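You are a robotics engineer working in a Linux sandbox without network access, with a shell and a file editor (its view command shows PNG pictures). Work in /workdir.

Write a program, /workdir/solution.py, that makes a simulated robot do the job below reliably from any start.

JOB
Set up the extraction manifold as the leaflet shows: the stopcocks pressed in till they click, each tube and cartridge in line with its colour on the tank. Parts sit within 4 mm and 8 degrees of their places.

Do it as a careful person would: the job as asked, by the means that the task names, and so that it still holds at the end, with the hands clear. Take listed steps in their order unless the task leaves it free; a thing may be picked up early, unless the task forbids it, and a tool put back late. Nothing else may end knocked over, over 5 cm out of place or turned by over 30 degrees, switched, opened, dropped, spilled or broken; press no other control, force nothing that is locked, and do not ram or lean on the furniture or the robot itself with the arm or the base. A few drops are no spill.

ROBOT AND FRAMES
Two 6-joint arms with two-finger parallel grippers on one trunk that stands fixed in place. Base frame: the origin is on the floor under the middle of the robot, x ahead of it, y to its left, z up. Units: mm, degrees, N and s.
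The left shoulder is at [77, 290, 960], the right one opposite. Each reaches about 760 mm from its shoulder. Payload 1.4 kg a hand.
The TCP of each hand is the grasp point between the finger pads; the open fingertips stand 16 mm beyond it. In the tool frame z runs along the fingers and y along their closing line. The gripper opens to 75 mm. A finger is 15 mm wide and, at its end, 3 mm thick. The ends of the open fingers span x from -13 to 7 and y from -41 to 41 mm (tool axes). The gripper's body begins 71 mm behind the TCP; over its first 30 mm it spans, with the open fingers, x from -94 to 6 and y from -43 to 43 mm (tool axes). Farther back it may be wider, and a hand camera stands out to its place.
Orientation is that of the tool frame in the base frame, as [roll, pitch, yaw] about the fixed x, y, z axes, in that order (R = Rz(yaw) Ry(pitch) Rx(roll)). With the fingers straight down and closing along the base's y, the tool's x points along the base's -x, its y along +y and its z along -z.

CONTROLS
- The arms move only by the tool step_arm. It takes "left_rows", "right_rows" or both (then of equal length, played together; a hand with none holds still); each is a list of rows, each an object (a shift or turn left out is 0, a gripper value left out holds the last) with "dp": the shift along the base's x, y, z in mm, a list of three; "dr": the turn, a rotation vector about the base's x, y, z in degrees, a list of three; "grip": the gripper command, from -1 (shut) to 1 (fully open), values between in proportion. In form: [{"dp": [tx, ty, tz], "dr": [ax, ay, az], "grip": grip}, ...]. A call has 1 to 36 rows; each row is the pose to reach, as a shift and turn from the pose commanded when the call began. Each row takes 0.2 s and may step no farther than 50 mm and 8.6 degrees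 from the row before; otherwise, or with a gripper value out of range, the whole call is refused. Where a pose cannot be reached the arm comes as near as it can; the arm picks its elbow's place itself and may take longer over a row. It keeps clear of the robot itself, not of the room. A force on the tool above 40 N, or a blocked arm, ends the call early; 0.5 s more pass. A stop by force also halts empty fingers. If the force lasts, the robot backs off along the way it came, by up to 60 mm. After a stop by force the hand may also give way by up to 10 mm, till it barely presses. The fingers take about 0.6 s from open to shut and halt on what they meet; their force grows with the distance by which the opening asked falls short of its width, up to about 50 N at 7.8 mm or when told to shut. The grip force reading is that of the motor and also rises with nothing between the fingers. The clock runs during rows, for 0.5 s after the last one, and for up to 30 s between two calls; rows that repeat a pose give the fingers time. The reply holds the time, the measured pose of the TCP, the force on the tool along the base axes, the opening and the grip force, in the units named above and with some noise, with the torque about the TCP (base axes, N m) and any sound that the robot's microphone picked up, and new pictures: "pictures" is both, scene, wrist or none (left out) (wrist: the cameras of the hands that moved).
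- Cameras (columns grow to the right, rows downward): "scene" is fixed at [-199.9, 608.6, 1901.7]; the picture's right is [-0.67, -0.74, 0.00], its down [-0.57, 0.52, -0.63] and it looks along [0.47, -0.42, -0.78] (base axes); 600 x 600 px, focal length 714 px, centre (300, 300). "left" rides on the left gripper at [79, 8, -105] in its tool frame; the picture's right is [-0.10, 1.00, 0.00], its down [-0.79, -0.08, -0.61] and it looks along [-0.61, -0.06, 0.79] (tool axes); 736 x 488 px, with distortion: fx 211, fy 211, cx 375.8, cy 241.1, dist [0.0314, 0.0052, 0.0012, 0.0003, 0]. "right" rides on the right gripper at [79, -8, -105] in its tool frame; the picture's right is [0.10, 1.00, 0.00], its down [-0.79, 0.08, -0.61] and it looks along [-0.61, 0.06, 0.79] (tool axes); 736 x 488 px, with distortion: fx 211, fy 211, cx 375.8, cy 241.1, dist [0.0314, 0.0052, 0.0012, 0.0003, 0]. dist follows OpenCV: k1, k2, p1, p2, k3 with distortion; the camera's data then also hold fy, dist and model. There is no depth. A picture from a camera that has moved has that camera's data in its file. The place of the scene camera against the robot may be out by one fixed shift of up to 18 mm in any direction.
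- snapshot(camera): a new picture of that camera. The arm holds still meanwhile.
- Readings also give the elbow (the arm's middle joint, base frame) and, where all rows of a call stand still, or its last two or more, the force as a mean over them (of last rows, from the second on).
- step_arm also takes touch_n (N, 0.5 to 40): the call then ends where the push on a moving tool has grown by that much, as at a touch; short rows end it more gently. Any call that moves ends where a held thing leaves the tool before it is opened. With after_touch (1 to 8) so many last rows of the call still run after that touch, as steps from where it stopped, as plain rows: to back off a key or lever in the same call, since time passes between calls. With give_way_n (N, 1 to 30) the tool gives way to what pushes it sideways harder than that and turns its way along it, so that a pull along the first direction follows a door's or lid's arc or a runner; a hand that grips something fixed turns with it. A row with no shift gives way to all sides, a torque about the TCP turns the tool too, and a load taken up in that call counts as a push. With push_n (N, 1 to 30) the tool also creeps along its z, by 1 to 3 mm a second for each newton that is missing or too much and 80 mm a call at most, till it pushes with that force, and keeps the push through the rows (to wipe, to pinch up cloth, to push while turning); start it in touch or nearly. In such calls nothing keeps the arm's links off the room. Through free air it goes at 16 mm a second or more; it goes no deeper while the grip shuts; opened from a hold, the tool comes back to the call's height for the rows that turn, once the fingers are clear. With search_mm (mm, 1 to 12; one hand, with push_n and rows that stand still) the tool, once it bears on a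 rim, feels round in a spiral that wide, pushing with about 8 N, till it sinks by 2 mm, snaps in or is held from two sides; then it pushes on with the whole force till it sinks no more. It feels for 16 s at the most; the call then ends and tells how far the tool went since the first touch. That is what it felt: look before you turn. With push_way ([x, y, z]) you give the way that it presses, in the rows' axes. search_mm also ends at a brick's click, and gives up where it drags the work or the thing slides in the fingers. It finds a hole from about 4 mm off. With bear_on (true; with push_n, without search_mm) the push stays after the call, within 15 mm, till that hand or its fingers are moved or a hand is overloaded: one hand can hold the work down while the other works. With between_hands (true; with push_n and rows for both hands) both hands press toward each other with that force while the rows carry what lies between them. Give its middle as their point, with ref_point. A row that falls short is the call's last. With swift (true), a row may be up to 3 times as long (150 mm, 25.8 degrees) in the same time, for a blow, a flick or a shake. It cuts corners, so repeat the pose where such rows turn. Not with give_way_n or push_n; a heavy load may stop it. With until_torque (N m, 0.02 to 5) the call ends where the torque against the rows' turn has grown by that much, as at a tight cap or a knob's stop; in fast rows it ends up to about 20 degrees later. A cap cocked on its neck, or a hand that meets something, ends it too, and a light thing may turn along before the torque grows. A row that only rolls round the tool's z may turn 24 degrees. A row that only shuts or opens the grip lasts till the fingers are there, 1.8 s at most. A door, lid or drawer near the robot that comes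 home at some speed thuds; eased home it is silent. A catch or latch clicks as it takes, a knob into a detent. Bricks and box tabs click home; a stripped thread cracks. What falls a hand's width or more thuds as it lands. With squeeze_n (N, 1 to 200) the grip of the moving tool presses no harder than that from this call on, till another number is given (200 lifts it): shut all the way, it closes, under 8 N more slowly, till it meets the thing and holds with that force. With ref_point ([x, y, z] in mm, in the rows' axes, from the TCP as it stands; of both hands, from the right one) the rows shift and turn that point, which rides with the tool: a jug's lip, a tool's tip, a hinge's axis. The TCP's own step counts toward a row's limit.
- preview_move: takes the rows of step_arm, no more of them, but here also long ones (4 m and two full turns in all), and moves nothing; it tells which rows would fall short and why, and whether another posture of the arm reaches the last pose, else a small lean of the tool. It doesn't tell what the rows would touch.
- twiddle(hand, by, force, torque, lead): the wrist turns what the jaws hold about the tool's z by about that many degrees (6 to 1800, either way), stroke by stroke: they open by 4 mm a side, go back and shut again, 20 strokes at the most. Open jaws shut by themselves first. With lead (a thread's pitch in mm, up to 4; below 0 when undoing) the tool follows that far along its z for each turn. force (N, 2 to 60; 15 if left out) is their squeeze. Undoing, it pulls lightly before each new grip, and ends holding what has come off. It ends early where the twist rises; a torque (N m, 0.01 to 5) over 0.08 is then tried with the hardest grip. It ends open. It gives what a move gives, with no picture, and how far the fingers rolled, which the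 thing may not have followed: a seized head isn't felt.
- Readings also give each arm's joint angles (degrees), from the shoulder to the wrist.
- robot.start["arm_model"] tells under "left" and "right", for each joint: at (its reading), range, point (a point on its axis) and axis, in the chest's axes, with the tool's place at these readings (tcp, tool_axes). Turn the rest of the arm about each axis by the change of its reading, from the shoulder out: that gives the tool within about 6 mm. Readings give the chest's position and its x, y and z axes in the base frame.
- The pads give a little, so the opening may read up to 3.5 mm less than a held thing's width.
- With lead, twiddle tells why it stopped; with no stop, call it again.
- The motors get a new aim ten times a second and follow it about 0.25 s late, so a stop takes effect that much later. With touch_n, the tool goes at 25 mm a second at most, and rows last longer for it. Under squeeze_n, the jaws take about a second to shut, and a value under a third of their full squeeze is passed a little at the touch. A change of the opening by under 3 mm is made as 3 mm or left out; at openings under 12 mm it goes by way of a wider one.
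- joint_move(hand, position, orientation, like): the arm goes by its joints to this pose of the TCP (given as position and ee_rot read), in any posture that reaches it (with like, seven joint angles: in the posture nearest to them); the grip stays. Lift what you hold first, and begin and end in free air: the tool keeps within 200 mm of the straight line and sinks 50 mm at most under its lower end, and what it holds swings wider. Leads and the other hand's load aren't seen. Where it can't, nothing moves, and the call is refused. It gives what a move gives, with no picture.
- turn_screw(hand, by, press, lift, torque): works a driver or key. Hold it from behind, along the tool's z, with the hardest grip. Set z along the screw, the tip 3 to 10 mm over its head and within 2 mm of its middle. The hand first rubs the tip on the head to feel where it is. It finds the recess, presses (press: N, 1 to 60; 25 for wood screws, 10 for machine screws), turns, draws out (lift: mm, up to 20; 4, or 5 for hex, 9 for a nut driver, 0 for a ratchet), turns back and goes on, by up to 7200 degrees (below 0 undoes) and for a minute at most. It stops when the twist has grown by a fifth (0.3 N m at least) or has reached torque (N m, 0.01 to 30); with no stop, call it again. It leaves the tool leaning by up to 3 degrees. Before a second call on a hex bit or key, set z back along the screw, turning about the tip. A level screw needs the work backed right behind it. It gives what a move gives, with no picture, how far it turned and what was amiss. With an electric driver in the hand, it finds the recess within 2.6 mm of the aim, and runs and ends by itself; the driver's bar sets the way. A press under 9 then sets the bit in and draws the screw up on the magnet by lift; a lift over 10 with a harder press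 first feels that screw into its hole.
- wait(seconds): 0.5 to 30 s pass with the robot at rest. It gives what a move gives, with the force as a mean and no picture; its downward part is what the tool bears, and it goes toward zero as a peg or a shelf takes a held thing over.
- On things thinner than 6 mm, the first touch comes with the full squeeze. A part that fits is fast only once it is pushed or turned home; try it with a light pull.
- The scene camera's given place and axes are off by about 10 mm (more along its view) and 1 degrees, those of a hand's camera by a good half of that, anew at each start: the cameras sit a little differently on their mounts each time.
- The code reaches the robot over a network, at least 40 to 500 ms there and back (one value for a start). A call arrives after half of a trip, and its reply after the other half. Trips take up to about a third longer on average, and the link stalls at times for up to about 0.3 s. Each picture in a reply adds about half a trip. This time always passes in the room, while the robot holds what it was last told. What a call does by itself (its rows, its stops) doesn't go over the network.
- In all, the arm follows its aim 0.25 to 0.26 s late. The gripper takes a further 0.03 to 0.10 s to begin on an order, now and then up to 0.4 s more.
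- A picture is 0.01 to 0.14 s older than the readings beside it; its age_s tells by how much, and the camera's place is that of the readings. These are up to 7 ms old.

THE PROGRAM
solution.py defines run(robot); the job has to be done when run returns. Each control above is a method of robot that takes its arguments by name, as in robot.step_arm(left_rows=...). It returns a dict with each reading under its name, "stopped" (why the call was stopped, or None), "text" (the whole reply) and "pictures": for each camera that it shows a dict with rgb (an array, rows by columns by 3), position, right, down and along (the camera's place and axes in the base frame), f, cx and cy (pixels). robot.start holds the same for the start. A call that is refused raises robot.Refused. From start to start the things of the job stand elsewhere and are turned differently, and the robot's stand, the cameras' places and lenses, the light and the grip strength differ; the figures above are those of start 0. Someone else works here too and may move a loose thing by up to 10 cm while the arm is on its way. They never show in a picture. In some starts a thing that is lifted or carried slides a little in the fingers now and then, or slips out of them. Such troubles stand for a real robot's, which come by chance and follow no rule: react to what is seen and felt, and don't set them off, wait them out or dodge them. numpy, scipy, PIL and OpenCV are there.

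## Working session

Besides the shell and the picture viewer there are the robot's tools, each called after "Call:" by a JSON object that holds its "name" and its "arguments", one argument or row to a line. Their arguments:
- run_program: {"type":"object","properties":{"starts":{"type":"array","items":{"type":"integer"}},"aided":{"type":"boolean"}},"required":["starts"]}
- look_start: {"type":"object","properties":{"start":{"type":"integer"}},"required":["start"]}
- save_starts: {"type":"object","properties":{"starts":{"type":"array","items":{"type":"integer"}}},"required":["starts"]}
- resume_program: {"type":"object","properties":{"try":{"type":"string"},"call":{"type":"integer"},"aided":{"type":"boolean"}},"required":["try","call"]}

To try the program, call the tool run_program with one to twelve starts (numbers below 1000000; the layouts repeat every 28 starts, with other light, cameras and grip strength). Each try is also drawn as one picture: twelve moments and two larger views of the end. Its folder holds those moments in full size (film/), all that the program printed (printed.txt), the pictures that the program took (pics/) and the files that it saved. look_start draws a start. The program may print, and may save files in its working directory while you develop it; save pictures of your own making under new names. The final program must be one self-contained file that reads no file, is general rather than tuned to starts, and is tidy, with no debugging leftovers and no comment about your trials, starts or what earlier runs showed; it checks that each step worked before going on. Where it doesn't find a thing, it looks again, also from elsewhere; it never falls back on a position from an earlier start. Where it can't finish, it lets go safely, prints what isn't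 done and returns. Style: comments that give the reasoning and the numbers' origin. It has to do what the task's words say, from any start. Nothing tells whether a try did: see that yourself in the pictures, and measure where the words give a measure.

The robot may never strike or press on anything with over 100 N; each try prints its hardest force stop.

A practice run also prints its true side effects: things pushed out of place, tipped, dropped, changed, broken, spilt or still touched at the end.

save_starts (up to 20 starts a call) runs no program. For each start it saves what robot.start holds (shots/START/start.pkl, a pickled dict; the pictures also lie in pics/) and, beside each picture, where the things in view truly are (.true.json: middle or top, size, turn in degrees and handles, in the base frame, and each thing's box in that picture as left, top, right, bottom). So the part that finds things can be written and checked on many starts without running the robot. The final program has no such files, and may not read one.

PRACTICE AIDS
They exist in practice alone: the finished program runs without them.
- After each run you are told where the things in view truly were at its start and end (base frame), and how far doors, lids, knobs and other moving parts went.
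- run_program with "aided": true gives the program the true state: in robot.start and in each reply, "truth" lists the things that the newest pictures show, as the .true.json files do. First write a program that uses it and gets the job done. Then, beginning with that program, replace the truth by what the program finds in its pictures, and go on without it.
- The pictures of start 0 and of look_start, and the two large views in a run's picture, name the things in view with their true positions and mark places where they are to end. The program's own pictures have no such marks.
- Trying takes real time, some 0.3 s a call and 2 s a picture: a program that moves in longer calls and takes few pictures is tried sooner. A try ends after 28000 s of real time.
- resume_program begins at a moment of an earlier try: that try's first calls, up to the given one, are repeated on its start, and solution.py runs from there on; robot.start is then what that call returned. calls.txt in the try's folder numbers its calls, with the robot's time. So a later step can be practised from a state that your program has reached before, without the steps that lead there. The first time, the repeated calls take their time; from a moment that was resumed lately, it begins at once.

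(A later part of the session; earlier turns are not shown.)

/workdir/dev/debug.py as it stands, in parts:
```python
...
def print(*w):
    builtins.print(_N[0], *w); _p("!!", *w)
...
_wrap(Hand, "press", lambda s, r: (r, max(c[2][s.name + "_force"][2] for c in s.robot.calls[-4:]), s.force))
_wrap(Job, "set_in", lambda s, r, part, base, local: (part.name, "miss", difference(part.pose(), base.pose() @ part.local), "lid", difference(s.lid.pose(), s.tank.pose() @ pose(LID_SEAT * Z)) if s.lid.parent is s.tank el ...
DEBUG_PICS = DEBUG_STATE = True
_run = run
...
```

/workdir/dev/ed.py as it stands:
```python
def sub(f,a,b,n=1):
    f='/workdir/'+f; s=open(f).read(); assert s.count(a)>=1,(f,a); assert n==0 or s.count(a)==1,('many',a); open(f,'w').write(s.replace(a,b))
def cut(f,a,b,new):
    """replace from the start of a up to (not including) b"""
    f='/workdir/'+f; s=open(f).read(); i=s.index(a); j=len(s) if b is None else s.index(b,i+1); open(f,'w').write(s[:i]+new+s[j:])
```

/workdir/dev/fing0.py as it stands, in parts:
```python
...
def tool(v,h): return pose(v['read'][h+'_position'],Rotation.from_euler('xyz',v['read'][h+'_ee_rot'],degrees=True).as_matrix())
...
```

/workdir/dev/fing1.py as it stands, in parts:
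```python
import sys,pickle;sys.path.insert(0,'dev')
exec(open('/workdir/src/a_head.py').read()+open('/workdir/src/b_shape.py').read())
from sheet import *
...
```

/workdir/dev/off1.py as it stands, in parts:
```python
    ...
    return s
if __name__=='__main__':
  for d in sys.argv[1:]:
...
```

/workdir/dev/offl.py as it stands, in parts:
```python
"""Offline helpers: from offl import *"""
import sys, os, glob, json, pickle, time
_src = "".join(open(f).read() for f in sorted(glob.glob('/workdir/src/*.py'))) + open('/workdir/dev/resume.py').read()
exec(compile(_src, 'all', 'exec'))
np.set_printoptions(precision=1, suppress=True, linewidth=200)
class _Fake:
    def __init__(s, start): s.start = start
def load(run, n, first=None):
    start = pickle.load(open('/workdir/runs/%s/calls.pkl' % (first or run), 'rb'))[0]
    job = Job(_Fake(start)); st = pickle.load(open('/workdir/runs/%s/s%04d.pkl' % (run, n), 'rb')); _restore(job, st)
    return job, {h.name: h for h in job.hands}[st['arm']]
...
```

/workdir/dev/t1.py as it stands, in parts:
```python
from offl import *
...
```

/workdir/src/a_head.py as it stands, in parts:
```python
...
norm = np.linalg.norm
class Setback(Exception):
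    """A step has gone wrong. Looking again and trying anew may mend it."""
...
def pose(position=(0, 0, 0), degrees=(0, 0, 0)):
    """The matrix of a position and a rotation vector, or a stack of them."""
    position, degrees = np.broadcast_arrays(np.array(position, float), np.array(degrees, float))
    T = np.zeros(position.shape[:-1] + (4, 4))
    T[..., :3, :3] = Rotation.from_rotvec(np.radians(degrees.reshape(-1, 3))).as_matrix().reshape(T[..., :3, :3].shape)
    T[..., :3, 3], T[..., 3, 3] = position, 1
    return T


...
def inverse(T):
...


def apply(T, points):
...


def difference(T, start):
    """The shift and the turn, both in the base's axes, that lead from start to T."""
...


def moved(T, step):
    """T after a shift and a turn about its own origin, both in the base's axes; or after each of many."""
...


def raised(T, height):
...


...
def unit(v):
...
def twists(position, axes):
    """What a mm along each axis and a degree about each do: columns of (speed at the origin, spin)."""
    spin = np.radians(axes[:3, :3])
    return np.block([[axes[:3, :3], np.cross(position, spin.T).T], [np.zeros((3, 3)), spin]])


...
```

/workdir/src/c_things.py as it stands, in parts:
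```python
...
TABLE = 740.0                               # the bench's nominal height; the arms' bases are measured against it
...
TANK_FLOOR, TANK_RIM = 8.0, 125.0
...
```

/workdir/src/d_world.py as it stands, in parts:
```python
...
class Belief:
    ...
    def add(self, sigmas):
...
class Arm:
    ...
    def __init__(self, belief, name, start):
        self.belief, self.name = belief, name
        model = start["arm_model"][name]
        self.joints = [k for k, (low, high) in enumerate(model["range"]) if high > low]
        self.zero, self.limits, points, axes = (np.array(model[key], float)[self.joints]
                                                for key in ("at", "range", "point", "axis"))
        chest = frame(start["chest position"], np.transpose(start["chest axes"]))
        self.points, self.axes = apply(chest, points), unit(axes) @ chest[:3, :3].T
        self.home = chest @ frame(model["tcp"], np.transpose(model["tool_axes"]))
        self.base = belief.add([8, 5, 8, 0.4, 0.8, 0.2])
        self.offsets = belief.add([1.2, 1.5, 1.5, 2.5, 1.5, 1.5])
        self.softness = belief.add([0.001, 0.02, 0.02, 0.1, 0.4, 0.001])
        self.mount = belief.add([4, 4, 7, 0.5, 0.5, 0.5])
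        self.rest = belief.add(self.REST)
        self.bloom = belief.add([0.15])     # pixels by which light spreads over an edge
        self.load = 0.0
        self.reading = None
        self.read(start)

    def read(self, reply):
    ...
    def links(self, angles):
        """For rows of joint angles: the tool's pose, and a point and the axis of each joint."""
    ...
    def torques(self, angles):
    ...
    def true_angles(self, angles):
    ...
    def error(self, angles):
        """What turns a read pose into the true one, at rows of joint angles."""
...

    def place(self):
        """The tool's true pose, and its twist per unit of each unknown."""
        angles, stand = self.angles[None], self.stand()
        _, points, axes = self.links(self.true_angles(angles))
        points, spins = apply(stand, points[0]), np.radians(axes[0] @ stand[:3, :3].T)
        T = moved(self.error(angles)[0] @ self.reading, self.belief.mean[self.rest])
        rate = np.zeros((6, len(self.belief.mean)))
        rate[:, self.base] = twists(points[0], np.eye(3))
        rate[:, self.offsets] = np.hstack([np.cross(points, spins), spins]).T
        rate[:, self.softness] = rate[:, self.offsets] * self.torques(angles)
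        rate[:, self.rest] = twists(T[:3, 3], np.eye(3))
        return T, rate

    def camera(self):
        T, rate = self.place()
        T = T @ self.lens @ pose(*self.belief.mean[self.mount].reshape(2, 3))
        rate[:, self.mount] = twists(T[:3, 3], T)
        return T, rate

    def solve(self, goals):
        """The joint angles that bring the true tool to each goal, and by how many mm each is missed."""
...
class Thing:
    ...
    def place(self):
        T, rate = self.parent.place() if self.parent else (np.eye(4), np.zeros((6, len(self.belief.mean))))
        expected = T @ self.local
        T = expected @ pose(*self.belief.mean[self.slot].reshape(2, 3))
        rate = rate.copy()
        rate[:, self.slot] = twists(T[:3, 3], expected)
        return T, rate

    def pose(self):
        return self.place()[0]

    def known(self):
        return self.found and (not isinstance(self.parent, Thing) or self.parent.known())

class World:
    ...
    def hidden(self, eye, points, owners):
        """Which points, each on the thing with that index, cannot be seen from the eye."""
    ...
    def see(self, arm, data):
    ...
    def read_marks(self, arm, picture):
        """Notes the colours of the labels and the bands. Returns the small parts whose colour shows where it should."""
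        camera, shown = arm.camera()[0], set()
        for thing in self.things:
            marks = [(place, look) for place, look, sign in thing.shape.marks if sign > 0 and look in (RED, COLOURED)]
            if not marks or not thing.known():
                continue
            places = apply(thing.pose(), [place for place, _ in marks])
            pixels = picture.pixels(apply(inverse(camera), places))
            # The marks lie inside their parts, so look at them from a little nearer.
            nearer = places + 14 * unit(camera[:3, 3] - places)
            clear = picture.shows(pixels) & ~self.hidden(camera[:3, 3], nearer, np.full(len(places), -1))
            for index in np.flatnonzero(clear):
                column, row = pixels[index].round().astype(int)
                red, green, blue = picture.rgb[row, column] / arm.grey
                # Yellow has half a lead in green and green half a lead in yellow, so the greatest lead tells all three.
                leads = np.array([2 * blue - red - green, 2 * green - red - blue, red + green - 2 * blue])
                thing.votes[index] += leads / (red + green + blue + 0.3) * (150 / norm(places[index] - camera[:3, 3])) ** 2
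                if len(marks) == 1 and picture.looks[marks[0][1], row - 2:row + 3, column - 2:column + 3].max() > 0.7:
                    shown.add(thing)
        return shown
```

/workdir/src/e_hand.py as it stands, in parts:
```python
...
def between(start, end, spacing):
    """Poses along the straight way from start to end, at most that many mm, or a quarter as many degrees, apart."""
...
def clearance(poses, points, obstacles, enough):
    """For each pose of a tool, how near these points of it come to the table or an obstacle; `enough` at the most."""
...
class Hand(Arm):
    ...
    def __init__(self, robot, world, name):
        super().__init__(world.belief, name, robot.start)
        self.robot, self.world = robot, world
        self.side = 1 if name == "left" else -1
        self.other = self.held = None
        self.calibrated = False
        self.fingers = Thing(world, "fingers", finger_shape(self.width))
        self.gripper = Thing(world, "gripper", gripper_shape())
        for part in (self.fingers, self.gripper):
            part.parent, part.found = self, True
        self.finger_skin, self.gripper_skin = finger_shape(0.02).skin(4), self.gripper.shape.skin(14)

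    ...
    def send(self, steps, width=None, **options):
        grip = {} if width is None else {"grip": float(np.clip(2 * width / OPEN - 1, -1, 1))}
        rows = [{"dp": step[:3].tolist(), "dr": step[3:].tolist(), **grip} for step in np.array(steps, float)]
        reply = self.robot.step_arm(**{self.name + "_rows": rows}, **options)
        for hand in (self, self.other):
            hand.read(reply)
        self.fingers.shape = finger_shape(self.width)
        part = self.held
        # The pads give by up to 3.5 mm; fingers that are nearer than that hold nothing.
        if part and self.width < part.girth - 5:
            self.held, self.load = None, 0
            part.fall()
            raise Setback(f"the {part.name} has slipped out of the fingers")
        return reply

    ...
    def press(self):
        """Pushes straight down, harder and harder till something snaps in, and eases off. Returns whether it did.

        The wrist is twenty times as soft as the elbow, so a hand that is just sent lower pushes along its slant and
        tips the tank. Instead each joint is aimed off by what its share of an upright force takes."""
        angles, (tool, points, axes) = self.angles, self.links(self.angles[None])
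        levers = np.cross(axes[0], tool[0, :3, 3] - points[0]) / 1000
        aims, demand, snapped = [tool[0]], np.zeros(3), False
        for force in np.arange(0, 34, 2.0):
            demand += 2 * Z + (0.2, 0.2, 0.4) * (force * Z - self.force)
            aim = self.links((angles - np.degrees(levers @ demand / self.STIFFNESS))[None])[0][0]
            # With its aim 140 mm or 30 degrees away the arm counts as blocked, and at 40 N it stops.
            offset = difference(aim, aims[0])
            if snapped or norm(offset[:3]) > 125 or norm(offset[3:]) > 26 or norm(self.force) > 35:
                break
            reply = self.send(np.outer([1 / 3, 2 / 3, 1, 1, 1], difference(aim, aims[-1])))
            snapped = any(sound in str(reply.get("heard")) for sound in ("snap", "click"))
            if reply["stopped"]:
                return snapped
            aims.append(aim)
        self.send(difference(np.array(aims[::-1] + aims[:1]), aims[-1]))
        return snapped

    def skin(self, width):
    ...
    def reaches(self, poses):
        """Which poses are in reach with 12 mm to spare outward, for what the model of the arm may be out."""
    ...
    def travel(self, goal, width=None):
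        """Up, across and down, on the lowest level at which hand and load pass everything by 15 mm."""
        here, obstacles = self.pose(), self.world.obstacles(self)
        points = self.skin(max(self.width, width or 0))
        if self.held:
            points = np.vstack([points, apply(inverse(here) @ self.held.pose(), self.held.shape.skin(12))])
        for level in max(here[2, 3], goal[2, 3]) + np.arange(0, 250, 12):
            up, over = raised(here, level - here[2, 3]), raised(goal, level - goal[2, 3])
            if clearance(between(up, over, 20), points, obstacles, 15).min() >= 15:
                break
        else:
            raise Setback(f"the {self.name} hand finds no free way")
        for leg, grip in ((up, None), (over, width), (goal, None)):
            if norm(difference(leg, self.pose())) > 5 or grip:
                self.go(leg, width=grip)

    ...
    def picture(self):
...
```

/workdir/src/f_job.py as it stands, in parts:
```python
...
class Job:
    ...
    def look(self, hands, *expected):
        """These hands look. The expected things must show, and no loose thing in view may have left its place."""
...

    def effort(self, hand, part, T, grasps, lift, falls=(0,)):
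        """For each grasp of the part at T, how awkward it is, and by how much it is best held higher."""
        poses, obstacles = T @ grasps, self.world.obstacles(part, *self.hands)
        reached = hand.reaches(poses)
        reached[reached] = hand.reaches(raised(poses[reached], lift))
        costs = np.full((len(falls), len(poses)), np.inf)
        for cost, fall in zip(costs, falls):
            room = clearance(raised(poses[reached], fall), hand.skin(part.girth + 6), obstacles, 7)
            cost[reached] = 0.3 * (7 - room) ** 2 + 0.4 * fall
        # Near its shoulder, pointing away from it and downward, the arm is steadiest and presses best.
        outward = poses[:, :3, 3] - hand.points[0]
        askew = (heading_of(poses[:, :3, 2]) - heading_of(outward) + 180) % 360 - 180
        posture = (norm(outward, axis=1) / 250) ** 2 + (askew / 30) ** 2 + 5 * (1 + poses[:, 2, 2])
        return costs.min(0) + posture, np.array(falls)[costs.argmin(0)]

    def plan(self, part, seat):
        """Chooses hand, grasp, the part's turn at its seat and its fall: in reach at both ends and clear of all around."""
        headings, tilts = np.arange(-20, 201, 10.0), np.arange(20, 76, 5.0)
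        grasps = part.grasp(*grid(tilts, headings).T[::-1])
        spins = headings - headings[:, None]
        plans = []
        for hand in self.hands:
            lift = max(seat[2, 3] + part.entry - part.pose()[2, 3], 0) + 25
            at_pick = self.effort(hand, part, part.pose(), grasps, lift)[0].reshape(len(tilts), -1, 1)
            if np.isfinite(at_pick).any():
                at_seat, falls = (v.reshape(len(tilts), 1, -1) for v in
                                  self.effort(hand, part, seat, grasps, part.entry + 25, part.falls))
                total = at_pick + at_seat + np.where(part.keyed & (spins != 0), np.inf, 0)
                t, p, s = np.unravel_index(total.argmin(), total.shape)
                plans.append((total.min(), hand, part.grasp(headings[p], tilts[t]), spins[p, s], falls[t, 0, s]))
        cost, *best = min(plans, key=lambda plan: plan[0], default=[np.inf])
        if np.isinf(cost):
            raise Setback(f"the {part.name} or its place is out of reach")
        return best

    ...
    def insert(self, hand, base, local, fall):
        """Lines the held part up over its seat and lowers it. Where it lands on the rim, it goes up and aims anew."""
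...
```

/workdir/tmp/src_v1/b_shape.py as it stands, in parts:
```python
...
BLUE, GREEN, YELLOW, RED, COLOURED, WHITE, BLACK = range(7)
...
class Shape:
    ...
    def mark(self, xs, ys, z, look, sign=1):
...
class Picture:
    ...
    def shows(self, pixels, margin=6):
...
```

```bash
cd /workdir && grep -E '\* (plan|press|set_in|search|pick)|!!' runs/010_start4/log.txt | cut -c1-200 | tail -32; sed -n '/^377 \* plan/,/^428 /p' runs/010_start4/log.txt | cut -c1-220 | tail -70
```

```text
222 * pick tube 15.0 [-0.5 -0.4 -0.3 -0.1  0.3  0.1]
249 * set_in tube miss [ 0.1 -0.2 -1.3  0.5  0.2  0. ] lid  rack [ 0.4 -1.2 -0.8 -0.3] real 525
249 * plan tube 13 left (90, 30) spin -20.0 fall 0 room [8. 6.]
259 * pick tube 15.1 [ 1.2 -0.7 -2.1  0.3  0.6  0.1]
287 * set_in tube miss [-0.1 -0.1 -1.5  0.3 -0.2  0. ] lid  rack [ 0.2 -1.1 -0.7 -0.3] real 596
287 * plan tube 10 left (100, 30) spin -100.0 fall 12 room [8.  5.8]
299 * pick tube 14.6 [ 0.4 -0.1 -0.1 -0.1  0.8  0.1]
330 * set_in tube miss [-0.1  0.2 -0.3 -0.3 -0.1 -0. ] lid  rack [ 0.3 -1.3 -0.9 -0.5] real 683
330 * plan lid 8 left (60, 30) spin 0.0 fall 0 room [8. 8.]
343 * pick lid 23.1 [ 0.3 -0.2 -0.3 -0.2  0.3  0. ]
375 * set_in lid miss [ 0.3  0.1 -0.7  0.1  0.   0.3] lid [ 0.3  0.1 -0.7  0.1  0.   0.3] rack [ 0.6 -1.4 -0.9 -0.6] real 778
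375 * plan stopcock 20 right (100, 40) spin 0.0 fall 0 room [6.3 6.9]
387 * pick stopcock 11.2 [-0.1  0.2  0.1 -0.5  0.4  0.7]
424 * press False 24.4 [0.5 1.7 0.5]
428 !! Setback: the stopcock has not clicked
428 * plan stopcock 20 left (60, 20) spin 0.0 fall 0 room [7.5 7.3]
441 * pick stopcock 11.2 [ 0.9 -0.3 -0.2 -0.2 -0.1 -0.3]
459 * press False 32.1 [-5.1  1.4  0.4]
463 !! Setback: the stopcock has not clicked
463 * plan stopcock 20 left (60, 20) spin 0.0 fall 0 room [7.5 7.3]
470 * pick stopcock 11.1 [ 0.2 -0.  -0.8 -0.6 -0.1  0.1]
488 * press False 32.4 [-1.3  1.3 -0.2]
492 !! Setback: the stopcock has not clicked
492 * plan stopcock 20 left (60, 20) spin 0.0 fall 0 room [7.4 7.3]
501 * pick stopcock 11.2 [ 0.6 -0.4  2.1  0.3 -0.1 -0.5]
519 * press False 32.3 [-0.1 -0.2  0.4]
523 !! Setback: the stopcock has not clicked
523 * plan stopcock 20 left (60, 20) spin 0.0 fall 0 room [7.4 7.3]
531 * pick stopcock 11.2 [ 0.1 -0.3  0.1  0.2  0.1 -1.2]
549 * press False 33.5 [-2.7  1.7 -0.5]
553 !! Setback: the stopcock has not clicked
553 !! Not done: the stopcock has not clicked
```

```bash
cd /workdir && grep -h EXTRA runs/010_start*/log.txt | sed 's/.*EXTRA//' | cut -c1-420 | head -40
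```

```text
', {'left hand out of reach, approached as far as the arm can': "row 14 (row 14: the arm can't take that pose from this posture; short by 8.0 mm and 2.0 degrees)"})
', {'left hand out of reach, approached as far as the arm can': "row 16 (row 16: the arm can't take that pose from this posture; short by 14.0 mm and 1.0 degrees)"})
', {'left hand out of reach, approached as far as the arm can': "row 14 (row 14: the arm can't take that pose from this posture; short by 16.0 mm and 1.0 degrees)"})
', {'left hand out of reach, approached as far as the arm can': 'row 7 (row 7: joint 4 at its end (1 is at the shoulder); short by 17.0 mm and 1.0 degrees)'})
', {'left hand out of reach, approached as far as the arm can': 'row 12 (row 12: joint 4 at its end (1 is at the shoulder); short by 6.0 mm and 0.0 degrees)'})
', {'heard': 'snap'})
', {'heard': 'snap'})
', {'heard': 'snap'})
', {'left hand out of reach, approached as far as the arm can': "row 3 (row 3: the arm can't take that pose from this posture; short by 24.0 mm and 0.0 degrees)"})
', {'heard': 'snap'})
', {'heard': 'snap'})
', {'heard': 'snap'})
', {'right hand out of reach, approached as far as the arm can': 'row 20 (row 20: the arm is stretched; short by 8.0 mm and 1.0 degrees)'})
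', {'right hand out of reach, approached as far as the arm can': 'row 11 (row 11: the arm is stretched; short by 13.0 mm and 2.0 degrees)'})
', {'right hand out of reach, approached as far as the arm can': "row 9 (row 9: the arm can't take that pose from this posture; short by 15.0 mm and 3.0 degrees)"})
', {'right hand out of reach, approached as far as the arm can': "row 12 (row 12: the arm can't take that pose from this posture; short by 9.0 mm and 2.0 degrees)"})
', {'left hand out of reach, approached as far as the arm can': "row 16 (row 16: the arm can't take that pose from this posture; short by 11.0 mm and 2.0 degrees)"})
', {'left hand out of reach, approached as far as the arm can': "row 13 (row 13: the arm can't take that pose from this posture; short by 7.0 mm and 0.0 degrees)"})
', {'left hand out of reach, approached as far as the arm can': "row 4 (row 4: the arm can't take that pose from this posture; short by 13.0 mm and 0.0 degrees)"})
', {'left hand out of reach, approached as far as the arm can': "row 4 (row 4: the arm can't take that pose from this posture; short by 22.0 mm and 0.0 degrees)"})
', {'heard': 'snap'})
```

```bash
cd /workdir && grep -n snap runs/010_start4/log.txt | cut -c1-200; awk '$1>=398 && $1<=463' runs/010_start4/log.txt | cut -c1-200
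```

```text
481:424     step r 16 [70.6 55.9 68. ] [ 15.1 -19.3  -2.1]  -> [499.1, 117.1, 918.5] F [0.5, 1.7, 0.5] w 11.2 52.7 ('EXTRA', {'heard': 'snap'})
398     step r 3 [-0.1 -0.5 -2.5] [-0.1  0.3  0.1]  -> [499.0, 116.2, 933.6] F [2.4, 3.1, 0.5] w 11.2 53.3 
399     step r 3 [ 0.3  0.3 -2.5] [-0.   0.2  0. ]  -> [499.0, 116.3, 931.3] F [0.5, 0.9, -0.6] w 11.2 52.8 
400     step r 3 [ 0.2  0.2 -2.5] [-0.1  0.2  0.1]  -> [500.1, 117.5, 932.4] F [-0.1, -0.8, -0.1] w 11.2 52.6 
401     step r 3 [-0.6 -0.6 -2.5] [-0.1  0.2  0.1]  -> [499.5, 117.0, 929.6] F [-3.4, -3.3, -0.3] w 11.2 53.2 
402     step r 3 [-0.2 -0.2 -2.5] [-0.   0.1  0.1]  -> [499.3, 116.5, 924.4] F [3.4, 3.8, 0.2] w 11.2 53.1 
403     step r 3 [-0.2  0.3 -2.5] [0.  0.1 0.1]  -> [499.3, 116.3, 922.2] F [3.1, 3.0, 1.6] w 11.2 53.0 
404     step r 3 [-0.2  0.4 -1. ] [0.  0.  0.1]  -> [498.9, 116.7, 921.8] F [1.7, 1.3, 0.8] w 11.2 53.1 
404 * lower 3.0 [-0.1 -0.2  3.3 -0.1 -0.1 -0.1] [1.2 1.4 0.6]
405   look r jump [-0.3  0.3  0.3] tank 0.95 tube B 1.00 rack 0.26 lid 0.92 tube 0.00 stopc* 0.57 ('held', array([ 0.1,  0.1,  0.3, -0. ,  0.1,  0. ]), 23)
406   look l jump [ 0.1 -0.   0. ] tube B 0.97 rack 0.40 lid 0.91 tube 0.38 stopc* 0.59 ('held', array([ 0. , -0. ,  0.1,  0.1,  0.1, -0. ]), 23)
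407     step r 3 [ 0.3  0.2 -2.5] [-0.1  0.1 -0. ]  -> [498.6, 117.2, 919.6] F [2.7, 2.9, 1.5] w 11.2 53.1 
408     step r 3 [ 0.4 -0.1 -1.4] [-0.1  0.1 -0. ]  -> [499.8, 117.0, 919.6] F [-5.0, -3.6, -1.1] w 11.2 53.0 
409     step r 3 [-0.4  0.1 -1.4] [-0.1  0.   0. ]  -> [500.0, 116.9, 919.1] F [0.2, -0.2, 1.6] w 11.2 52.9 
409 * lower 0.8 [ 0.9 -0.1  1.4  0.1 -0.1 -0.1] [-1.3 -0.6  1.6]
410     step r 5 [-4.3 -3.2 -5.1] [-1.   1.2  0.2]  -> [499.3, 117.1, 918.3] F [-3.1, -3.9, 1.4] w 11.2 53.1 
411     step r 5 [-5.5 -5.  -6.7] [-1.5  1.6  0.2]  -> [498.4, 116.6, 917.6] F [-2.6, -1.9, 5.0] w 11.2 53.3 
412     step r 5 [-8.1 -7.6 -8.5] [-2.1  2.2  0.2]  -> [497.4, 116.4, 916.2] F [0.5, 1.3, 8.1] w 11.2 53.2 
413     step r 5 [-2.  -1.2 -2.2] [-0.4  0.6  0.1]  -> [497.3, 115.7, 915.7] F [-1.8, -0.7, 7.6] w 11.2 53.2 
414     step r 5 [-7.6 -6.7 -7.5] [-1.8  2.1  0.2]  -> [496.4, 115.5, 914.3] F [-1.0, -0.5, 10.6] w 11.2 53.2 
415     step r 5 [-6.  -5.  -5.4] [-1.4  1.6  0.2]  -> [495.6, 115.3, 913.6] F [-0.6, -0.4, 12.1] w 11.2 52.2 
416     step r 5 [-5.  -3.6 -4.5] [-1.   1.3  0.2]  -> [495.2, 115.5, 912.9] F [2.3, 2.4, 14.4] w 11.2 52.7 
417     step r 5 [-1.1  0.2 -1.8] [0.  0.4 0.1]  -> [495.1, 115.5, 912.7] F [-0.7, -0.6, 15.1] w 11.2 53.3 
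418     step r 5 [-7.  -6.  -5.9] [-1.6  1.9  0.2]  -> [493.4, 114.9, 909.5] F [2.7, 4.0, 18.7] w 11.2 53.1 
419     step r 5 [-2.2 -0.8 -2.8] [-0.2  0.7  0.1]  -> [493.0, 115.2, 908.9] F [3.2, 2.5, 19.0] w 11.2 53.5 
420     step r 5 [-2.8 -1.3 -3.1] [-0.3  0.8  0.1]  -> [493.2, 114.8, 908.0] F [2.1, 2.0, 22.2] w 11.2 53.1 
421     step r 5 [-3.  -1.7 -3. ] [-0.4  0.8  0.1]  -> [492.9, 115.4, 907.0] F [0.1, -0.3, 22.5] w 11.2 53.0 
422     step r 5 [-8.  -7.  -5.4] [-1.7  2.1  0.2]  -> [491.8, 115.1, 903.8] F [1.2, 0.2, 22.5] w 11.2 53.2 
423     step r 5 [-8.  -6.9 -5.8] [-1.7  2.1  0.1]  -> [491.3, 114.1, 900.8] F [4.9, 4.3, 24.4] w 11.2 52.9 
424     step r 16 [70.6 55.9 68. ] [ 15.1 -19.3  -2.1]  -> [499.1, 117.1, 918.5] F [0.5, 1.7, 0.5] w 11.2 52.7 ('EXTRA', {'heard': 'snap'})
424 * press False 24.4 [0.5 1.7 0.5]
425     step r 2 [0. 0. 0.] [0. 0. 0.]  -> [498.9, 116.8, 917.5] F [1.4, 1.1, -0.3] w 19.2 0.0 
426     step r 7 [-24.3  -8.6  30.4] [ 0.   0.1 -0. ]  -> [475.5, 110.0, 945.4] F [1.8, 1.9, 0.5] w 19.2 0.1 
427   look r jump [ 0.6 -1.3 -0.1] tank 0.86 tube B 1.00 rack 0.25 lid 0.90 tube 0.27 stopc 0.48 
428   look l jump [0.2 0.  0. ] tube B 0.97 rack 0.40 lid 0.87 tube 0.38 stopc 0.34 
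428 !! Setback: the stopcock has not clicked
428 * plan stopcock 20 left (60, 20) spin 0.0 fall 0 room [7.5 7.3]
429     step r 2 [ 0.2 -0.9 40.5] [-0. -0.  0.]  -> [474.4, 108.6, 988.5] F [-4.3, -5.1, -1.6] w 19.2 0.0 
430     step r 8 [-20.4 -82.   -1.3] [  4.5 -11.7  43.2]  -> [455.9, 26.0, 986.4] F [2.2, 2.8, -0.3] w 19.2 0.1 
430 * watch right [460.4   4.4 973.2] (59, 49)
431     step l 7 [ -24.7 -151.9    6.9] [ 5.1 15.1 -8.4]  -> [503.3, 119.0, 968.2] F [5.8, -1.7, 1.1] w 26.2 0.0 
432     step l 2 [  2.   -0.1 -26.3] [-0.1 -1.1  0.5]  -> [506.7, 117.7, 944.2] F [-4.7, 2.0, -2.4] w 26.2 0.2 
433   look l jump [-0.3  0.2  0.1] tank 0.78 tube B 1.00 cartrB 1.00 rack 0.06 lid 0.89 stopc 0.51 cartr 0.55 
434     step l 4 [-1.4  0.9 -8.5] [ 0.4  0.9 -0.1]  -> [506.4, 118.8, 938.8] F [-1.0, 0.2, -0.2] w 26.2 0.1 
435     step l 3 [-0.5 -0.  -3.6] [ 0.2  0.3 -0.2]  -> [505.4, 118.7, 935.2] F [3.1, -0.7, 1.0] w 26.2 0.0 
436     step l 6 [ -0.2   0.  -30.5] [-0.1 -0.  -0.2]  -> [505.5, 119.4, 904.9] F [-0.1, 0.5, 1.0] w 26.2 0.1 
437   look l jump [-0.2 -0.4  0.7] tank 0.82 tube B 1.00 cartrB 0.94 rack 0.19 lid 0.83 stopc 0.44 cartr 0.61 
438     step l 3 [-0.  -0.1 -1.3] [-0.1 -0.  -0.2]  -> [504.5, 119.3, 903.2] F [-2.4, 1.0, 0.0] w 26.2 0.1 
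439     step l 3 [ 0.6 -0.1 -0.1] [-0.1 -0.1 -0. ]  -> [504.6, 119.3, 903.2] F [-2.0, 0.5, 0.2] w 26.2 0.0 
440     step l 2 [0. 0. 0.] [0. 0. 0.]  -> [505.1, 119.8, 903.2] F [0.6, -0.7, 2.2] w 11.2 52.4 
441   look l jump [-0.1 -0.1  0.1] tank 0.81 tube B 1.00 cartrB 0.94 rack 0.22 lid 0.81 stopc 0.58 stopc* 0.57 cartr 0.63 ('held', array([-0.2,  0.6, -0.3, -0.1, -0.2, -0.4]), 23)
441 * pick stopcock 11.2 [ 0.9 -0.3 -0.2 -0.2 -0.1 -0.3]
442     step l 5 [-0.5 -0.2 -1. ] [-0.   0.2 -0. ]  -> [504.7, 119.3, 902.9] F [2.3, -1.0, 3.7] w 11.2 53.3 
443     step l 5 [-0.4  0.3 -1.3] [0.1 0.2 0. ]  -> [504.6, 119.5, 902.6] F [2.5, -0.9, 5.9] w 11.2 53.1 
444     step l 5 [ 1.9 -1.  -0.8] [-0.2 -0.4 -0. ]  -> [505.1, 118.9, 902.2] F [-4.9, 2.6, 4.7] w 11.2 52.7 
445     step l 5 [-9.1  3.4 -3.5] [0.8 2.3 0. ]  -> [504.2, 119.5, 901.8] F [0.6, -1.1, 9.5] w 11.2 53.3 
446     step l 5 [-0.7 -0.1 -1.2] [-0.   0.2 -0. ]  -> [504.2, 120.0, 901.6] F [2.0, -0.9, 12.0] w 11.2 53.0 
447     step l 5 [ 1.6 -0.7 -1.1] [-0.2 -0.3 -0. ]  -> [504.3, 119.7, 901.3] F [-2.4, -0.4, 11.3] w 11.2 53.2 
448     step l 5 [-4.9  1.8 -2.7] [0.5 1.3 0. ]  -> [504.0, 119.2, 900.8] F [-2.8, 0.7, 11.9] w 11.2 52.6 
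449     step l 5 [-3.3  0.8 -2.2] [0.2 0.9 0. ]  -> [503.7, 119.9, 900.5] F [0.1, -1.4, 17.1] w 11.2 53.2 
450     step l 5 [-0.2 -0.1 -1.3] [-0.   0.1 -0. ]  -> [503.3, 119.5, 900.2] F [1.6, -0.4, 18.6] w 11.2 53.3 
451     step l 5 [-0.1  0.1 -1.5] [0.1 0.1 0. ]  -> [503.4, 119.6, 899.8] F [-0.2, -0.2, 20.4] w 11.2 53.1 
452     step l 5 [-0.5  0.2 -1.6] [0.1 0.2 0. ]  -> [503.6, 119.5, 899.7] F [-1.8, 0.0, 20.1] w 11.2 52.9 
453     step l 5 [-5.1  1.8 -2.5] [0.5 1.3 0. ]  -> [501.7, 119.6, 897.8] F [-0.9, 0.2, 23.3] w 11.2 53.0 
454     step l 5 [-4.   1.9 -2.2] [0.5 1.  0. ]  -> [500.6, 120.2, 897.1] F [0.3, 0.0, 25.9] w 11.2 52.9 
455     step l 5 [-1.3  0.6 -2. ] [0.2 0.4 0. ]  -> [500.6, 121.2, 895.4] F [1.2, 0.0, 25.6] w 11.2 52.8 
456     step l 5 [-2.6  0.8 -2.5] [0.2 0.7 0. ]  -> [499.9, 121.1, 893.2] F [0.9, 0.2, 26.1] w 11.2 53.0 
457     step l 5 [-3.   1.3 -3. ] [0.3 0.8 0. ]  -> [499.6, 122.0, 892.0] F [0.6, 0.2, 29.2] w 11.2 52.9 
458     step l 5 [-2.8  0.8 -2.7] [0.2 0.8 0. ]  -> [498.9, 121.5, 891.4] F [1.6, -1.2, 32.1] w 11.2 53.0 
459     step l 19 [ 34.9 -11.7  32.9] [-3.2 -9.9 -0.1]  -> [505.2, 119.6, 902.7] F [-5.1, 1.4, 0.4] w 11.2 52.8 
459 * press False 32.1 [-5.1  1.4  0.4]
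460     step l 2 [0. 0. 0.] [0. 0. 0.]  -> [505.0, 119.2, 901.5] F [-2.1, 0.9, -0.5] w 19.2 0.1 
461     step l 7 [ 0.6  0.2 40. ] [-0.  0.  0.]  -> [506.7, 118.8, 942.2] F [-3.8, 1.1, -1.9] w 19.2 0.1 
462   look l jump [-0.1  0.4  0.1] tank 0.81 tube B 1.00 cartrB 1.00 rack 0.00 lid 0.89 stopc 0.54 cartr 0.63 
463   look r jump [ 0.1 -0.3 -0. ] tank 1.00 tube B 1.00 rack 0.15 lid 0.93 stopc 0.68 
463 !! Setback: the stopcock has not clicked
463 * plan stopcock 20 left (60, 20) spin 0.0 fall 0 room [7.5 7.3]
463 * watch right [460.1   3.9 974. ] (59, 49)
```

```bash
cd /workdir/dev && ls ../runs/010_start1 | head -8; ls ../runs/010_start1/pics | head -4; ls ../runs/010_start1/pics | wc -l; du -sh ../runs/010_start1; tail -3 ../runs/010_start1/calls.txt | cut -c1-300; cat ../runs/010_start1/pics/$(ls ../runs/010_start1/pics | grep json | tail -1) | head -c 900; nproc
```

```text
calls.pkl
calls.txt
film
film.png
log.txt
pics
printed.txt
s0003.pkl
000_left.json
000_left.png
000_right.json
000_right.png
554
219M	../runs/010_start1
898 1653.9 s step_arm
899 1656.6 s step_arm
900 1659.7 s step_arm
{"position": [342.2, 62.0, 996.8], "right": [-0.2226, 0.9733, 0.0563], "down": [0.0497, -0.0463, 0.9977], "along": [0.9736, 0.2248, -0.038], "f": 211.0, "cx": 375.8, "cy": 241.1, "fy": 211.0, "dist": [0.0314, 0.0052, 0.0012, 0.0003, 0], "model": "radial", "age_s": 0.044}2
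```

```bash
cd /workdir/dev && ls ../runs/010_start1/pics | sed -n '5,12p;200,204p'; ls ../runs/010_start1/s*.pkl | sed -n '1,3p;95,99p'; cat > prof.py <<'E'
from offl import *
import cProfile,pstats
from PIL import Image
def picdata(run,n):
    ns=sorted(int(os.path.basename(f)[1:5]) for f in glob.glob('/workdir/runs/%s/s*.pkl'%run))
    f=sorted(f for f in glob.glob('/workdir/runs/%s/pics/*.png'%run) if not os.path.basename(f).startswith('000_'))
    f.sort(key=lambda f:int(os.path.basename(f).split('_')[0]))
    f=f[ns.index(n)]; d=json.load(open(f[:-4]+'.json')); d['rgb']=np.array(Image.open(f).convert('RGB')); return d,f
if __name__=='__main__':
    run='010_start1'
    ns=sorted(int(os.path.basename(f)[1:5]) for f in glob.glob('/workdir/runs/%s/s*.pkl'%run)); print(len(ns))
    pr=cProfile.Profile()
    for n in ns[30::25]:
        job,h=load(run,n); d,f=picdata(run,n)
        h.picture=lambda: job.world.see(h,d)
        t=time.process_time(); pr.enable(); r=h.look()[1]; pr.disable(); print(n,f[-16:],h.name,'%.2f'%(time.process_time()-t),len(r))
    pstats.Stats(pr).sort_stats('cumtime').print_stats(28)
E
python prof.py 2>&1 | cut -c1-150
```

```text
000_scene.json
000_scene.png
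003_right.json
003_right.png
004_right.json
004_right.png
009_right.json
009_right.png
377_left.png
379_left.json
379_left.png
383_left.json
383_left.png
../runs/010_start1/s0003.pkl
../runs/010_start1/s0004.pkl
../runs/010_start1/s0007.pkl
../runs/010_start1/s0323.pkl
../runs/010_start1/s0327.pkl
../runs/010_start1/s0330.pkl
../runs/010_start1/s0332.pkl
../runs/010_start1/s0336.pkl
274
109 ics/136_left.png left 2.98 14
198 cs/235_right.png right 1.28 6
282 ics/326_left.png left 3.13 7
358 cs/406_right.png right 2.48 10
429 cs/481_right.png right 3.79 8
519 ics/575_left.png left 1.34 5
612 cs/671_right.png right 2.59 9
712 ics/774_left.png left 1.25 5
780 cs/844_right.png right 2.11 9
848 ics/913_left.png left 1.73 20
         14467070 function calls (13098198 primitive calls) in 18.215 seconds

   Ordered by: cumulative time
   List reduced from 239 to 28 due to restriction <28>

   ncalls  tottime  percall  cumtime  percall filename:lineno(function)
       10    0.000    0.000   18.215    1.822 all:924(look)
       32    0.309    0.010   12.790    0.400 all:627(fit)
       10    0.004    0.000   10.880    1.088 all:661(absorb)
33045/16571    0.411    0.000   10.480    0.001 all:569(place)
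      414    0.133    0.000    9.856    0.024 all:596(hidden)
      224    0.086    0.000    9.671    0.043 all:605(outlines)
    15009    0.015    0.000    9.504    0.001 all:577(pose)
     3408    0.101    0.000    6.235    0.002 all:508(place)
    40635    0.309    0.000    4.763    0.000 all:66(twists)
       10    0.009    0.001    4.244    0.424 all:757(read_marks)
   108535    1.584    0.000    2.944    0.000 all:17(pose)
    10224    0.270    0.000    2.906    0.000 all:489(torques)
        5    0.000    0.000    2.822    0.564 all:677(follow)
    20448    0.637    0.000    2.257    0.000 all:481(links)
     3408    0.025    0.000    2.066    0.001 all:504(error)
    11178    1.552    0.000    2.026    0.000 all:167(hides)
     6816    0.053    0.000    2.013    0.000 all:497(true_angles)
     3381    0.284    0.000    1.302    0.000 all:154(outline)
      514    0.009    0.000    1.065    0.002 all:521(camera)
     1302    0.200    0.000    0.985    0.001 all:239(find_edges)
```

```bash
cd /workdir/dev && cat > /workdir/tmp/e1.py <<'E'
import sys; sys.path.insert(0,'/workdir/dev')
from ed import *
sub('src/d_world.py','''        self.reading = None
        self.read(start)''','''        self.reading = self.placed_for = None
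        self.read(start)''')
cut('src/d_world.py','''    def place(self):
        """The tool's true pose''','''    def camera(self):''','''    def place(self):
        """The tool's true pose, and its twist per unit of each unknown."""
        state = np.r_[self.belief.mean, self.angles, self.reading.ravel(), self.load].tobytes()
        if state != self.placed_for:
            angles, stand = self.angles[None], self.stand()
            _, points, axes = self.links(self.true_angles(angles))
            points, spins = apply(stand, points[0]), np.radians(axes[0] @ stand[:3, :3].T)
            T = moved(self.error(angles)[0] @ self.reading, self.belief.mean[self.rest])
            rate = np.zeros((6, len(self.belief.mean)))
            rate[:, self.base] = twists(points[0], np.eye(3))
            rate[:, self.offsets] = np.hstack([np.cross(points, spins), spins]).T
            rate[:, self.softness] = rate[:, self.offsets] * self.torques(angles)
            rate[:, self.rest] = twists(T[:3, 3], np.eye(3))
            self.placed_for, self.placed = state, (T, rate)
        return self.placed[0].copy(), self.placed[1].copy()

    def pose(self):
        return self.place()[0]

''')
sub('src/e_hand.py','''    def pose(self):
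        return self.place()[0]

''','')
sub('src/d_world.py','''        rate = rate.copy()
''','')
sub('src/d_world.py','''    def pose(self):
        return self.place()[0]

    def known''','''    def pose(self):
        T = self.local @ pose(*self.belief.mean[self.slot].reshape(2, 3))
        return self.parent.pose() @ T if self.parent else T

    def known''')
cut('src/d_world.py','''        camera, shown = arm.camera()[0], set()''',None,'''        camera, shown = arm.camera()[0], set()
        marks = [(thing, index, look, apply(thing.pose(), place)) for thing in self.things if thing.known()
                 for index, (place, look, sign) in enumerate(thing.shape.marks) if sign > 0 and look in (RED, COLOURED)]
        places = np.reshape([mark[3] for mark in marks], (-1, 3))
        pixels = picture.pixels(apply(inverse(camera), places))
        # The marks lie inside their parts, so look at them from a little nearer.
        nearer = places + 14 * unit(camera[:3, 3] - places)
        clear = picture.shows(pixels) & ~self.hidden(camera[:3, 3], nearer, np.full(len(places), -1))
        for k in np.flatnonzero(clear):
            (thing, index, look, place), (column, row) = marks[k], pixels[k].round().astype(int)
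            red, green, blue = picture.rgb[row, column] / arm.grey
            # Yellow has half a lead in green and green half a lead in yellow, so the greatest lead tells all three.
            leads = np.array([2 * blue - red - green, 2 * green - red - blue, red + green - 2 * blue])
            thing.votes[index] += leads / (red + green + blue + 0.3) * (150 / norm(place - camera[:3, 3])) ** 2
            if len(thing.votes) == 1 and picture.looks[look, row - 2:row + 3, column - 2:column + 3].max() > 0.7:
                shown.add(thing)
        return shown


''')
sub('src/a_head.py','''    position, degrees = np.broadcast_arrays(np.array(position, float), np.array(degrees, float))
    T = np.zeros(position.shape[:-1] + (4, 4))
    T[..., :3, :3] = Rotation.from_rotvec(np.radians(degrees.reshape(-1, 3))).as_matrix().reshape(T[..., :3, :3].shape)
''','''    shape = np.shape(degrees)
    T = np.zeros(np.broadcast_shapes(np.shape(position), shape)[:-1] + (4, 4))
    T[..., :3, :3] = Rotation.from_rotvec(np.radians(degrees).reshape(-1, 3)).as_matrix().reshape(shape + (3,))
''')
sub('src/a_head.py','''    spin = np.radians(axes[:3, :3])
    return np.block([[axes[:3, :3], np.cross(position, spin.T).T], [np.zeros((3, 3)), spin]])
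''','''    (x, y, z), columns = position, np.zeros((6, 6))
    columns[:3, :3], columns[3:, 3:] = axes[:3, :3], np.radians(axes[:3, :3])
    columns[:3, 3:] = [[0, -z, y], [z, 0, -x], [-y, x, 0]] @ columns[3:, 3:]
    return columns
''')
E
python /workdir/tmp/e1.py && python prof.py 2>&1 | cut -c1-150 | head -36
```

```text
274
109 ics/136_left.png left 1.57 14
198 cs/235_right.png right 0.45 6
282 ics/326_left.png left 1.76 7
358 cs/406_right.png right 1.28 10
429 cs/481_right.png right 1.82 8
519 ics/575_left.png left 0.47 5
612 cs/671_right.png right 1.23 9
712 ics/774_left.png left 0.42 5
780 cs/844_right.png right 1.11 9
848 ics/913_left.png left 1.12 20
         3230677 function calls (3212500 primitive calls) in 7.879 seconds

   Ordered by: cumulative time
   List reduced from 237 to 28 due to restriction <28>

   ncalls  tottime  percall  cumtime  percall filename:lineno(function)
       10    0.000    0.000    7.878    0.788 all:929(look)
       32    0.352    0.011    7.380    0.231 all:635(fit)
       10    0.003    0.000    6.248    0.625 all:669(absorb)
      224    0.090    0.000    4.776    0.021 all:613(outlines)
      234    0.073    0.000    2.558    0.011 all:604(hidden)
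     6318    1.271    0.000    1.592    0.000 all:169(hides)
     3381    0.294    0.000    1.370    0.000 all:156(outline)
        5    0.000    0.000    1.252    0.250 all:685(follow)
     1302    0.220    0.000    1.101    0.001 all:241(find_edges)
20054/10199    0.142    0.000    1.043    0.000 all:584(pose)
     2526    0.029    0.000    0.897    0.000 all:510(place)
    34167    0.542    0.000    0.830    0.000 all:17(pose)
    95201    0.715    0.000    0.715    0.000 {method 'reduce' of 'numpy.ufunc' objects}
      514    0.006    0.000    0.466    0.001 all:529(camera)
     1784    0.003    0.000    0.431    0.000 all:526(pose)
     1404    0.041    0.000    0.404    0.000 all:491(torques)
    10475    0.014    0.000    0.383    0.000 all:35(inverse)
```

```bash
cd /workdir/dev && cat > /workdir/tmp/e1.py <<'E'
import sys; sys.path.insert(0,'/workdir/dev')
from ed import *
cut('src/e_hand.py','''        """Up, across and down''','''        for leg, grip in''','''        """Straight, or else up, across and down: the lowest way on which hand and load pass everything by 15 mm."""
        here, obstacles = self.pose(), self.world.obstacles(self)
        points = self.skin(max(self.width, width or 0))
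        if self.held:
            points = np.vstack([points, apply(inverse(here) @ self.held.pose(), self.held.shape.skin(12))])
        for level in min(here[2, 3], goal[2, 3]) + np.arange(0, 400, 12):
            up, over = (raised(T, max(level - T[2, 3], 0)) for T in (here, goal))
            way = np.concatenate([up[None], between(up, over, 15)])
            room = clearance(way, points, obstacles, 15)
            # Where an end of it lies between things, the way may narrow toward that end, down to 6 mm.
            needs = [max(room[end] - 1, 6) + 0.25 * norm(way[:, :3, 3] - way[end, :3, 3], axis=1) for end in (0, -1)]
            if (room >= np.minimum(np.minimum(*needs), 15)).all():
                break
        else:
            raise Setback(f"the {self.name} hand finds no free way")
''')
sub('src/e_hand.py','''        self.calibrated = False
''','''        self.calibrated = self.snapped = False
''')
sub('src/e_hand.py','''        part = self.held
        # The pads''','''        self.snapped |= any(sound in str(reply.get("heard")) for sound in ("snap", "click"))
        part = self.held
        # The pads''')
sub('src/e_hand.py','''aims, demand, snapped = [tool[0]], np.zeros(3), False''','''aims, demand, self.snapped = [tool[0]], np.zeros(3), False''')
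sub('src/e_hand.py','''            if snapped or norm''','''            if self.snapped or norm''')
sub('src/e_hand.py','''            reply = self.send(np.outer([1 / 3, 2 / 3, 1, 1, 1], difference(aim, aims[-1])))
            snapped = any(sound in str(reply.get("heard")) for sound in ("snap", "click"))
            if reply["stopped"]:
                return snapped
''','''            if self.send(np.outer([1 / 3, 2 / 3, 1, 1, 1], difference(aim, aims[-1])))["stopped"]:
                return self.snapped
''')
sub('src/e_hand.py','''        return snapped

''','''        return self.snapped

''')
sub('src/f_job.py','''        plans = []
        for hand in self.hands:
            lift = max(seat[2, 3] + part.entry - part.pose()[2, 3], 0) + 25
            at_pick = self.effort(hand, part, part.pose(), grasps, lift)''','''        # On its way the part has to pass over the tank's rim and over what takes it.
        level, plans = max(seat[2, 3] + part.entry, TABLE + TANK_RIM) + 25, []
        for hand in self.hands:
            at_pick = self.effort(hand, part, part.pose(), grasps, level)''')
sub('src/f_job.py','''grasps, part.entry + 25, part.falls))''','''grasps, level, part.falls))''')
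sub('src/f_job.py','''grasps, lift, falls=(0,)):''','''grasps, level, falls=(0,)):''')
sub('src/f_job.py','''hand.reaches(raised(poses[reached], lift))''','''hand.reaches(raised(poses[reached], level - T[2, 3]))''')
sub('dev/debug.py','''"real %.0f" % (time.time() - _T0)))
DEBUG''','''"real %.0f cpu %.0f" % (time.time() - _T0, time.process_time())))
DEBUG''')
E
python /workdir/tmp/e1.py && python t1.py 2>&1 | cut -c1-150 | head -50
```

```text
tube left (80, 45) [np.float64(-40.0), np.int64(0)] [8.  1.3] 1.3s   watch [ 488.8 -196.2  896.8] (-15, 35)
tube left (80, 40) [np.float64(-40.0), np.int64(6)] [8. 6.] 1.4s   watch [ 488.3 -166.2  896.9] (-15, 35)
tube left (90, 40) [np.float64(-10.0), np.int64(0)] [8.  5.5] 1.5s   watch [ 570.1 -144.5  896.9] (15, 35)
tube left (90, 30) [np.float64(-10.0), np.int64(0)] [8. 8.] 1.8s   watch [ 547.  -123.8  926.5] (15, 35)
tube left (100, 30) [np.float64(-20.0), np.int64(0)] [8.  5.6] 1.8s   watch [546.5 -93.8 926.6] (15, 35)
tube left (100, 25) [np.float64(-10.0), np.int64(12)] [8.  1.6] 2.0s   watch [546.1 -63.8 926.6] (15, 35)
lid left (70, 30) [np.float64(0.0), np.int64(0)] [8. 8.] 1.5s   watch [ 546.1 -158.4  983. ] (15, 35)
stopcock right (120, 50) [np.float64(0.0), np.int64(0)] [6.6 7.2] 1.5s   watch [548.9 300.5 971.9] (0, 20)
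stopcock left (70, 20) [np.float64(0.0), np.int64(0)] [7.3 7.3] 1.5s   watch [547.1 -22.5 963.7] (15, 50)
stopcock right (110, 50) [np.float64(0.0), np.int64(0)] [6.6 7.2] 1.5s   watch [569.4 268.7 971. ] (-15, 35)
stopcock left (70, 25) [np.float64(0.0), np.int64(0)] [6.6 6.6] 1.5s   watch [567.4 -47.1 970.6] (15, 35)
stopcock right (100, 45) [np.float64(0.0), np.int64(0)] [6.4 7. ] 1.6s   watch [569.8 238.7 971. ] (-15, 35)
stopcock left (70, 25) [np.float64(0.0), np.int64(0)] [6.6 6.6] 1.5s   watch [567.8 -77.1 970.6] (15, 35)
stopcock right (110, 35) [np.float64(0.0), np.int64(0)] [6.3 6.9] 1.6s   watch [570.7 170.7 971. ] (-15, 35)
stopcock right (110, 30) [np.float64(0.0), np.int64(0)] [6.4 7. ] 1.7s   watch [551.  146.1 964.5] (-15, 50)
stopcock right (110, 30) [np.float64(0.0), np.int64(0)] [6.4 7. ] 1.7s   watch [551.4 116.1 964.5] (-15, 50)
cartridge left (40, 45) [np.float64(30.0), np.int64(0)] [8. 8.] 1.4s   watch [ 491.7  -58.4 1024.1] (0, 35)
cartridge right (100, 60) [np.float64(50.0), np.int64(0)] [8.  5.9] 1.4s   watch [507.4 232.3 972.1] (15, 50)
cartridge right (100, 50) [np.float64(50.0), np.int64(0)] [8.  6.2] 1.4s   watch [466.9 226.  988.5] (15, 50)
cartridge right (90, 40) [np.float64(20.0), np.int64(0)] [8. 8.] 1.3s   watch [ 548.7  218.2 1024.4] (-15, 35)
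cartridge right (90, 40) [np.float64(60.0), np.int64(0)] [8.  5.3] 1.0s   watch [468.2 128.  988.5] (15, 50)
cartridge right (80, 40) [np.float64(70.0), np.int64(0)] [8.  5.3] 1.0s   watch [468.6  98.  988.5] (15, 50)
tube left (90, 60) [np.float64(-90.0), np.int64(6)] [8.  6.6] 2.3s   watch [ 456.1 -232.2  890.2] (-15, 50)
tube left (90, 45) [np.float64(-60.0), np.int64(6)] [8.  5.1] 1.2s   watch [ 472.2 -207.8  897. ] (-15, 35)
tube left (100, 40) [np.float64(-60.0), np.int64(6)] [8.  5.7] 1.3s   watch [ 488.4 -187.5  890.3] (0, 50)
tube left (100, 35) [np.float64(-30.0), np.int64(0)] [8.  6.1] 1.5s   watch [ 520.  -166.1  926.6] (15, 35)
tube left (100, 35) [np.float64(-20.0), np.int64(0)] [8.  5.9] 1.7s   watch [ 516.1 -136.4  926.7] (15, 35)
tube left (110, 45) [np.float64(-10.0), np.int64(6)] [8.  1.1] 1.8s   watch [ 512.2 -106.6  926.7] (15, 35)
lid left (60, 30) [np.float64(0.0), np.int64(0)] [8. 8.] 1.1s   watch [ 524.1 -200.7  983.1] (15, 35)
stopcock right (100, 40) [np.float64(0.0), np.int64(0)] [6.3 6.9] 1.1s   watch [535.1 256.8 970.8] (-15, 35)
stopcock left (60, 20) [np.float64(0.0), np.int64(0)] [7.3 7.3] 1.9s   watch [534.  -60.1 970.8] (15, 35)
stopcock right (100, 35) [np.float64(0.0), np.int64(0)] [6.3 6.9] 1.3s   watch [538.9 227.1 970.8] (-15, 35)
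stopcock left (70, 25) [np.float64(0.0), np.int64(0)] [6.6 6.6] 1.9s   watch [537.9 -89.9 970.8] (15, 35)
stopcock right (100, 35) [np.float64(0.0), np.int64(0)] [6.3 6.9] 1.3s   watch [542.8 197.3 970.8] (-15, 35)
stopcock left (70, 25) [np.float64(0.0), np.int64(0)] [6.6 6.6] 1.9s   watch [ 541.8 -119.6  970.8] (15, 35)
stopcock right (100, 25) [np.float64(0.0), np.int64(0)] [6.5 7.1] 1.8s   watch [531.6 135.3 964.2] (-15, 50)
stopcock right (100, 25) [np.float64(0.0), np.int64(0)] [6.4 7.1] 1.8s   watch [535.5 105.5 964.2] (-15, 50)
stopcock right (100, 20) [np.float64(0.0), np.int64(0)] [6.7 7.3] 1.9s   watch [539.3  75.8 964.2] (-15, 50)
cartridge right (90, 45) [np.float64(30.0), np.int64(0)] [8. 8.] 1.5s   watch [535.5 225.2 964.8] (0, 20)
cartridge right (90, 45) [np.float64(60.0), np.int64(0)] [8.  5.8] 1.5s   watch [491.7 194.6 970.3] (15, 35)
cartridge right (80, 45) [np.float64(70.0), np.int64(0)] [8.  5.8] 1.1s   watch [439.9 184.5 988.3] (15, 50)
cartridge right (80, 35) [np.float64(30.0), np.int64(0)] [8. 8.] 1.0s   watch [ 503.3  184.3 1008. ] (-15, 50)
cartridge right (70, 40) [np.float64(80.0), np.int64(0)] [8.  5.3] 0.9s   watch [441.3  -7.1 998. ] (-30, 50)
cartridge right (70, 40) [np.float64(80.0), np.int64(0)] [8.  5.3] 0.9s   watch [445.2 -36.9 998. ] (-30, 50)
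```

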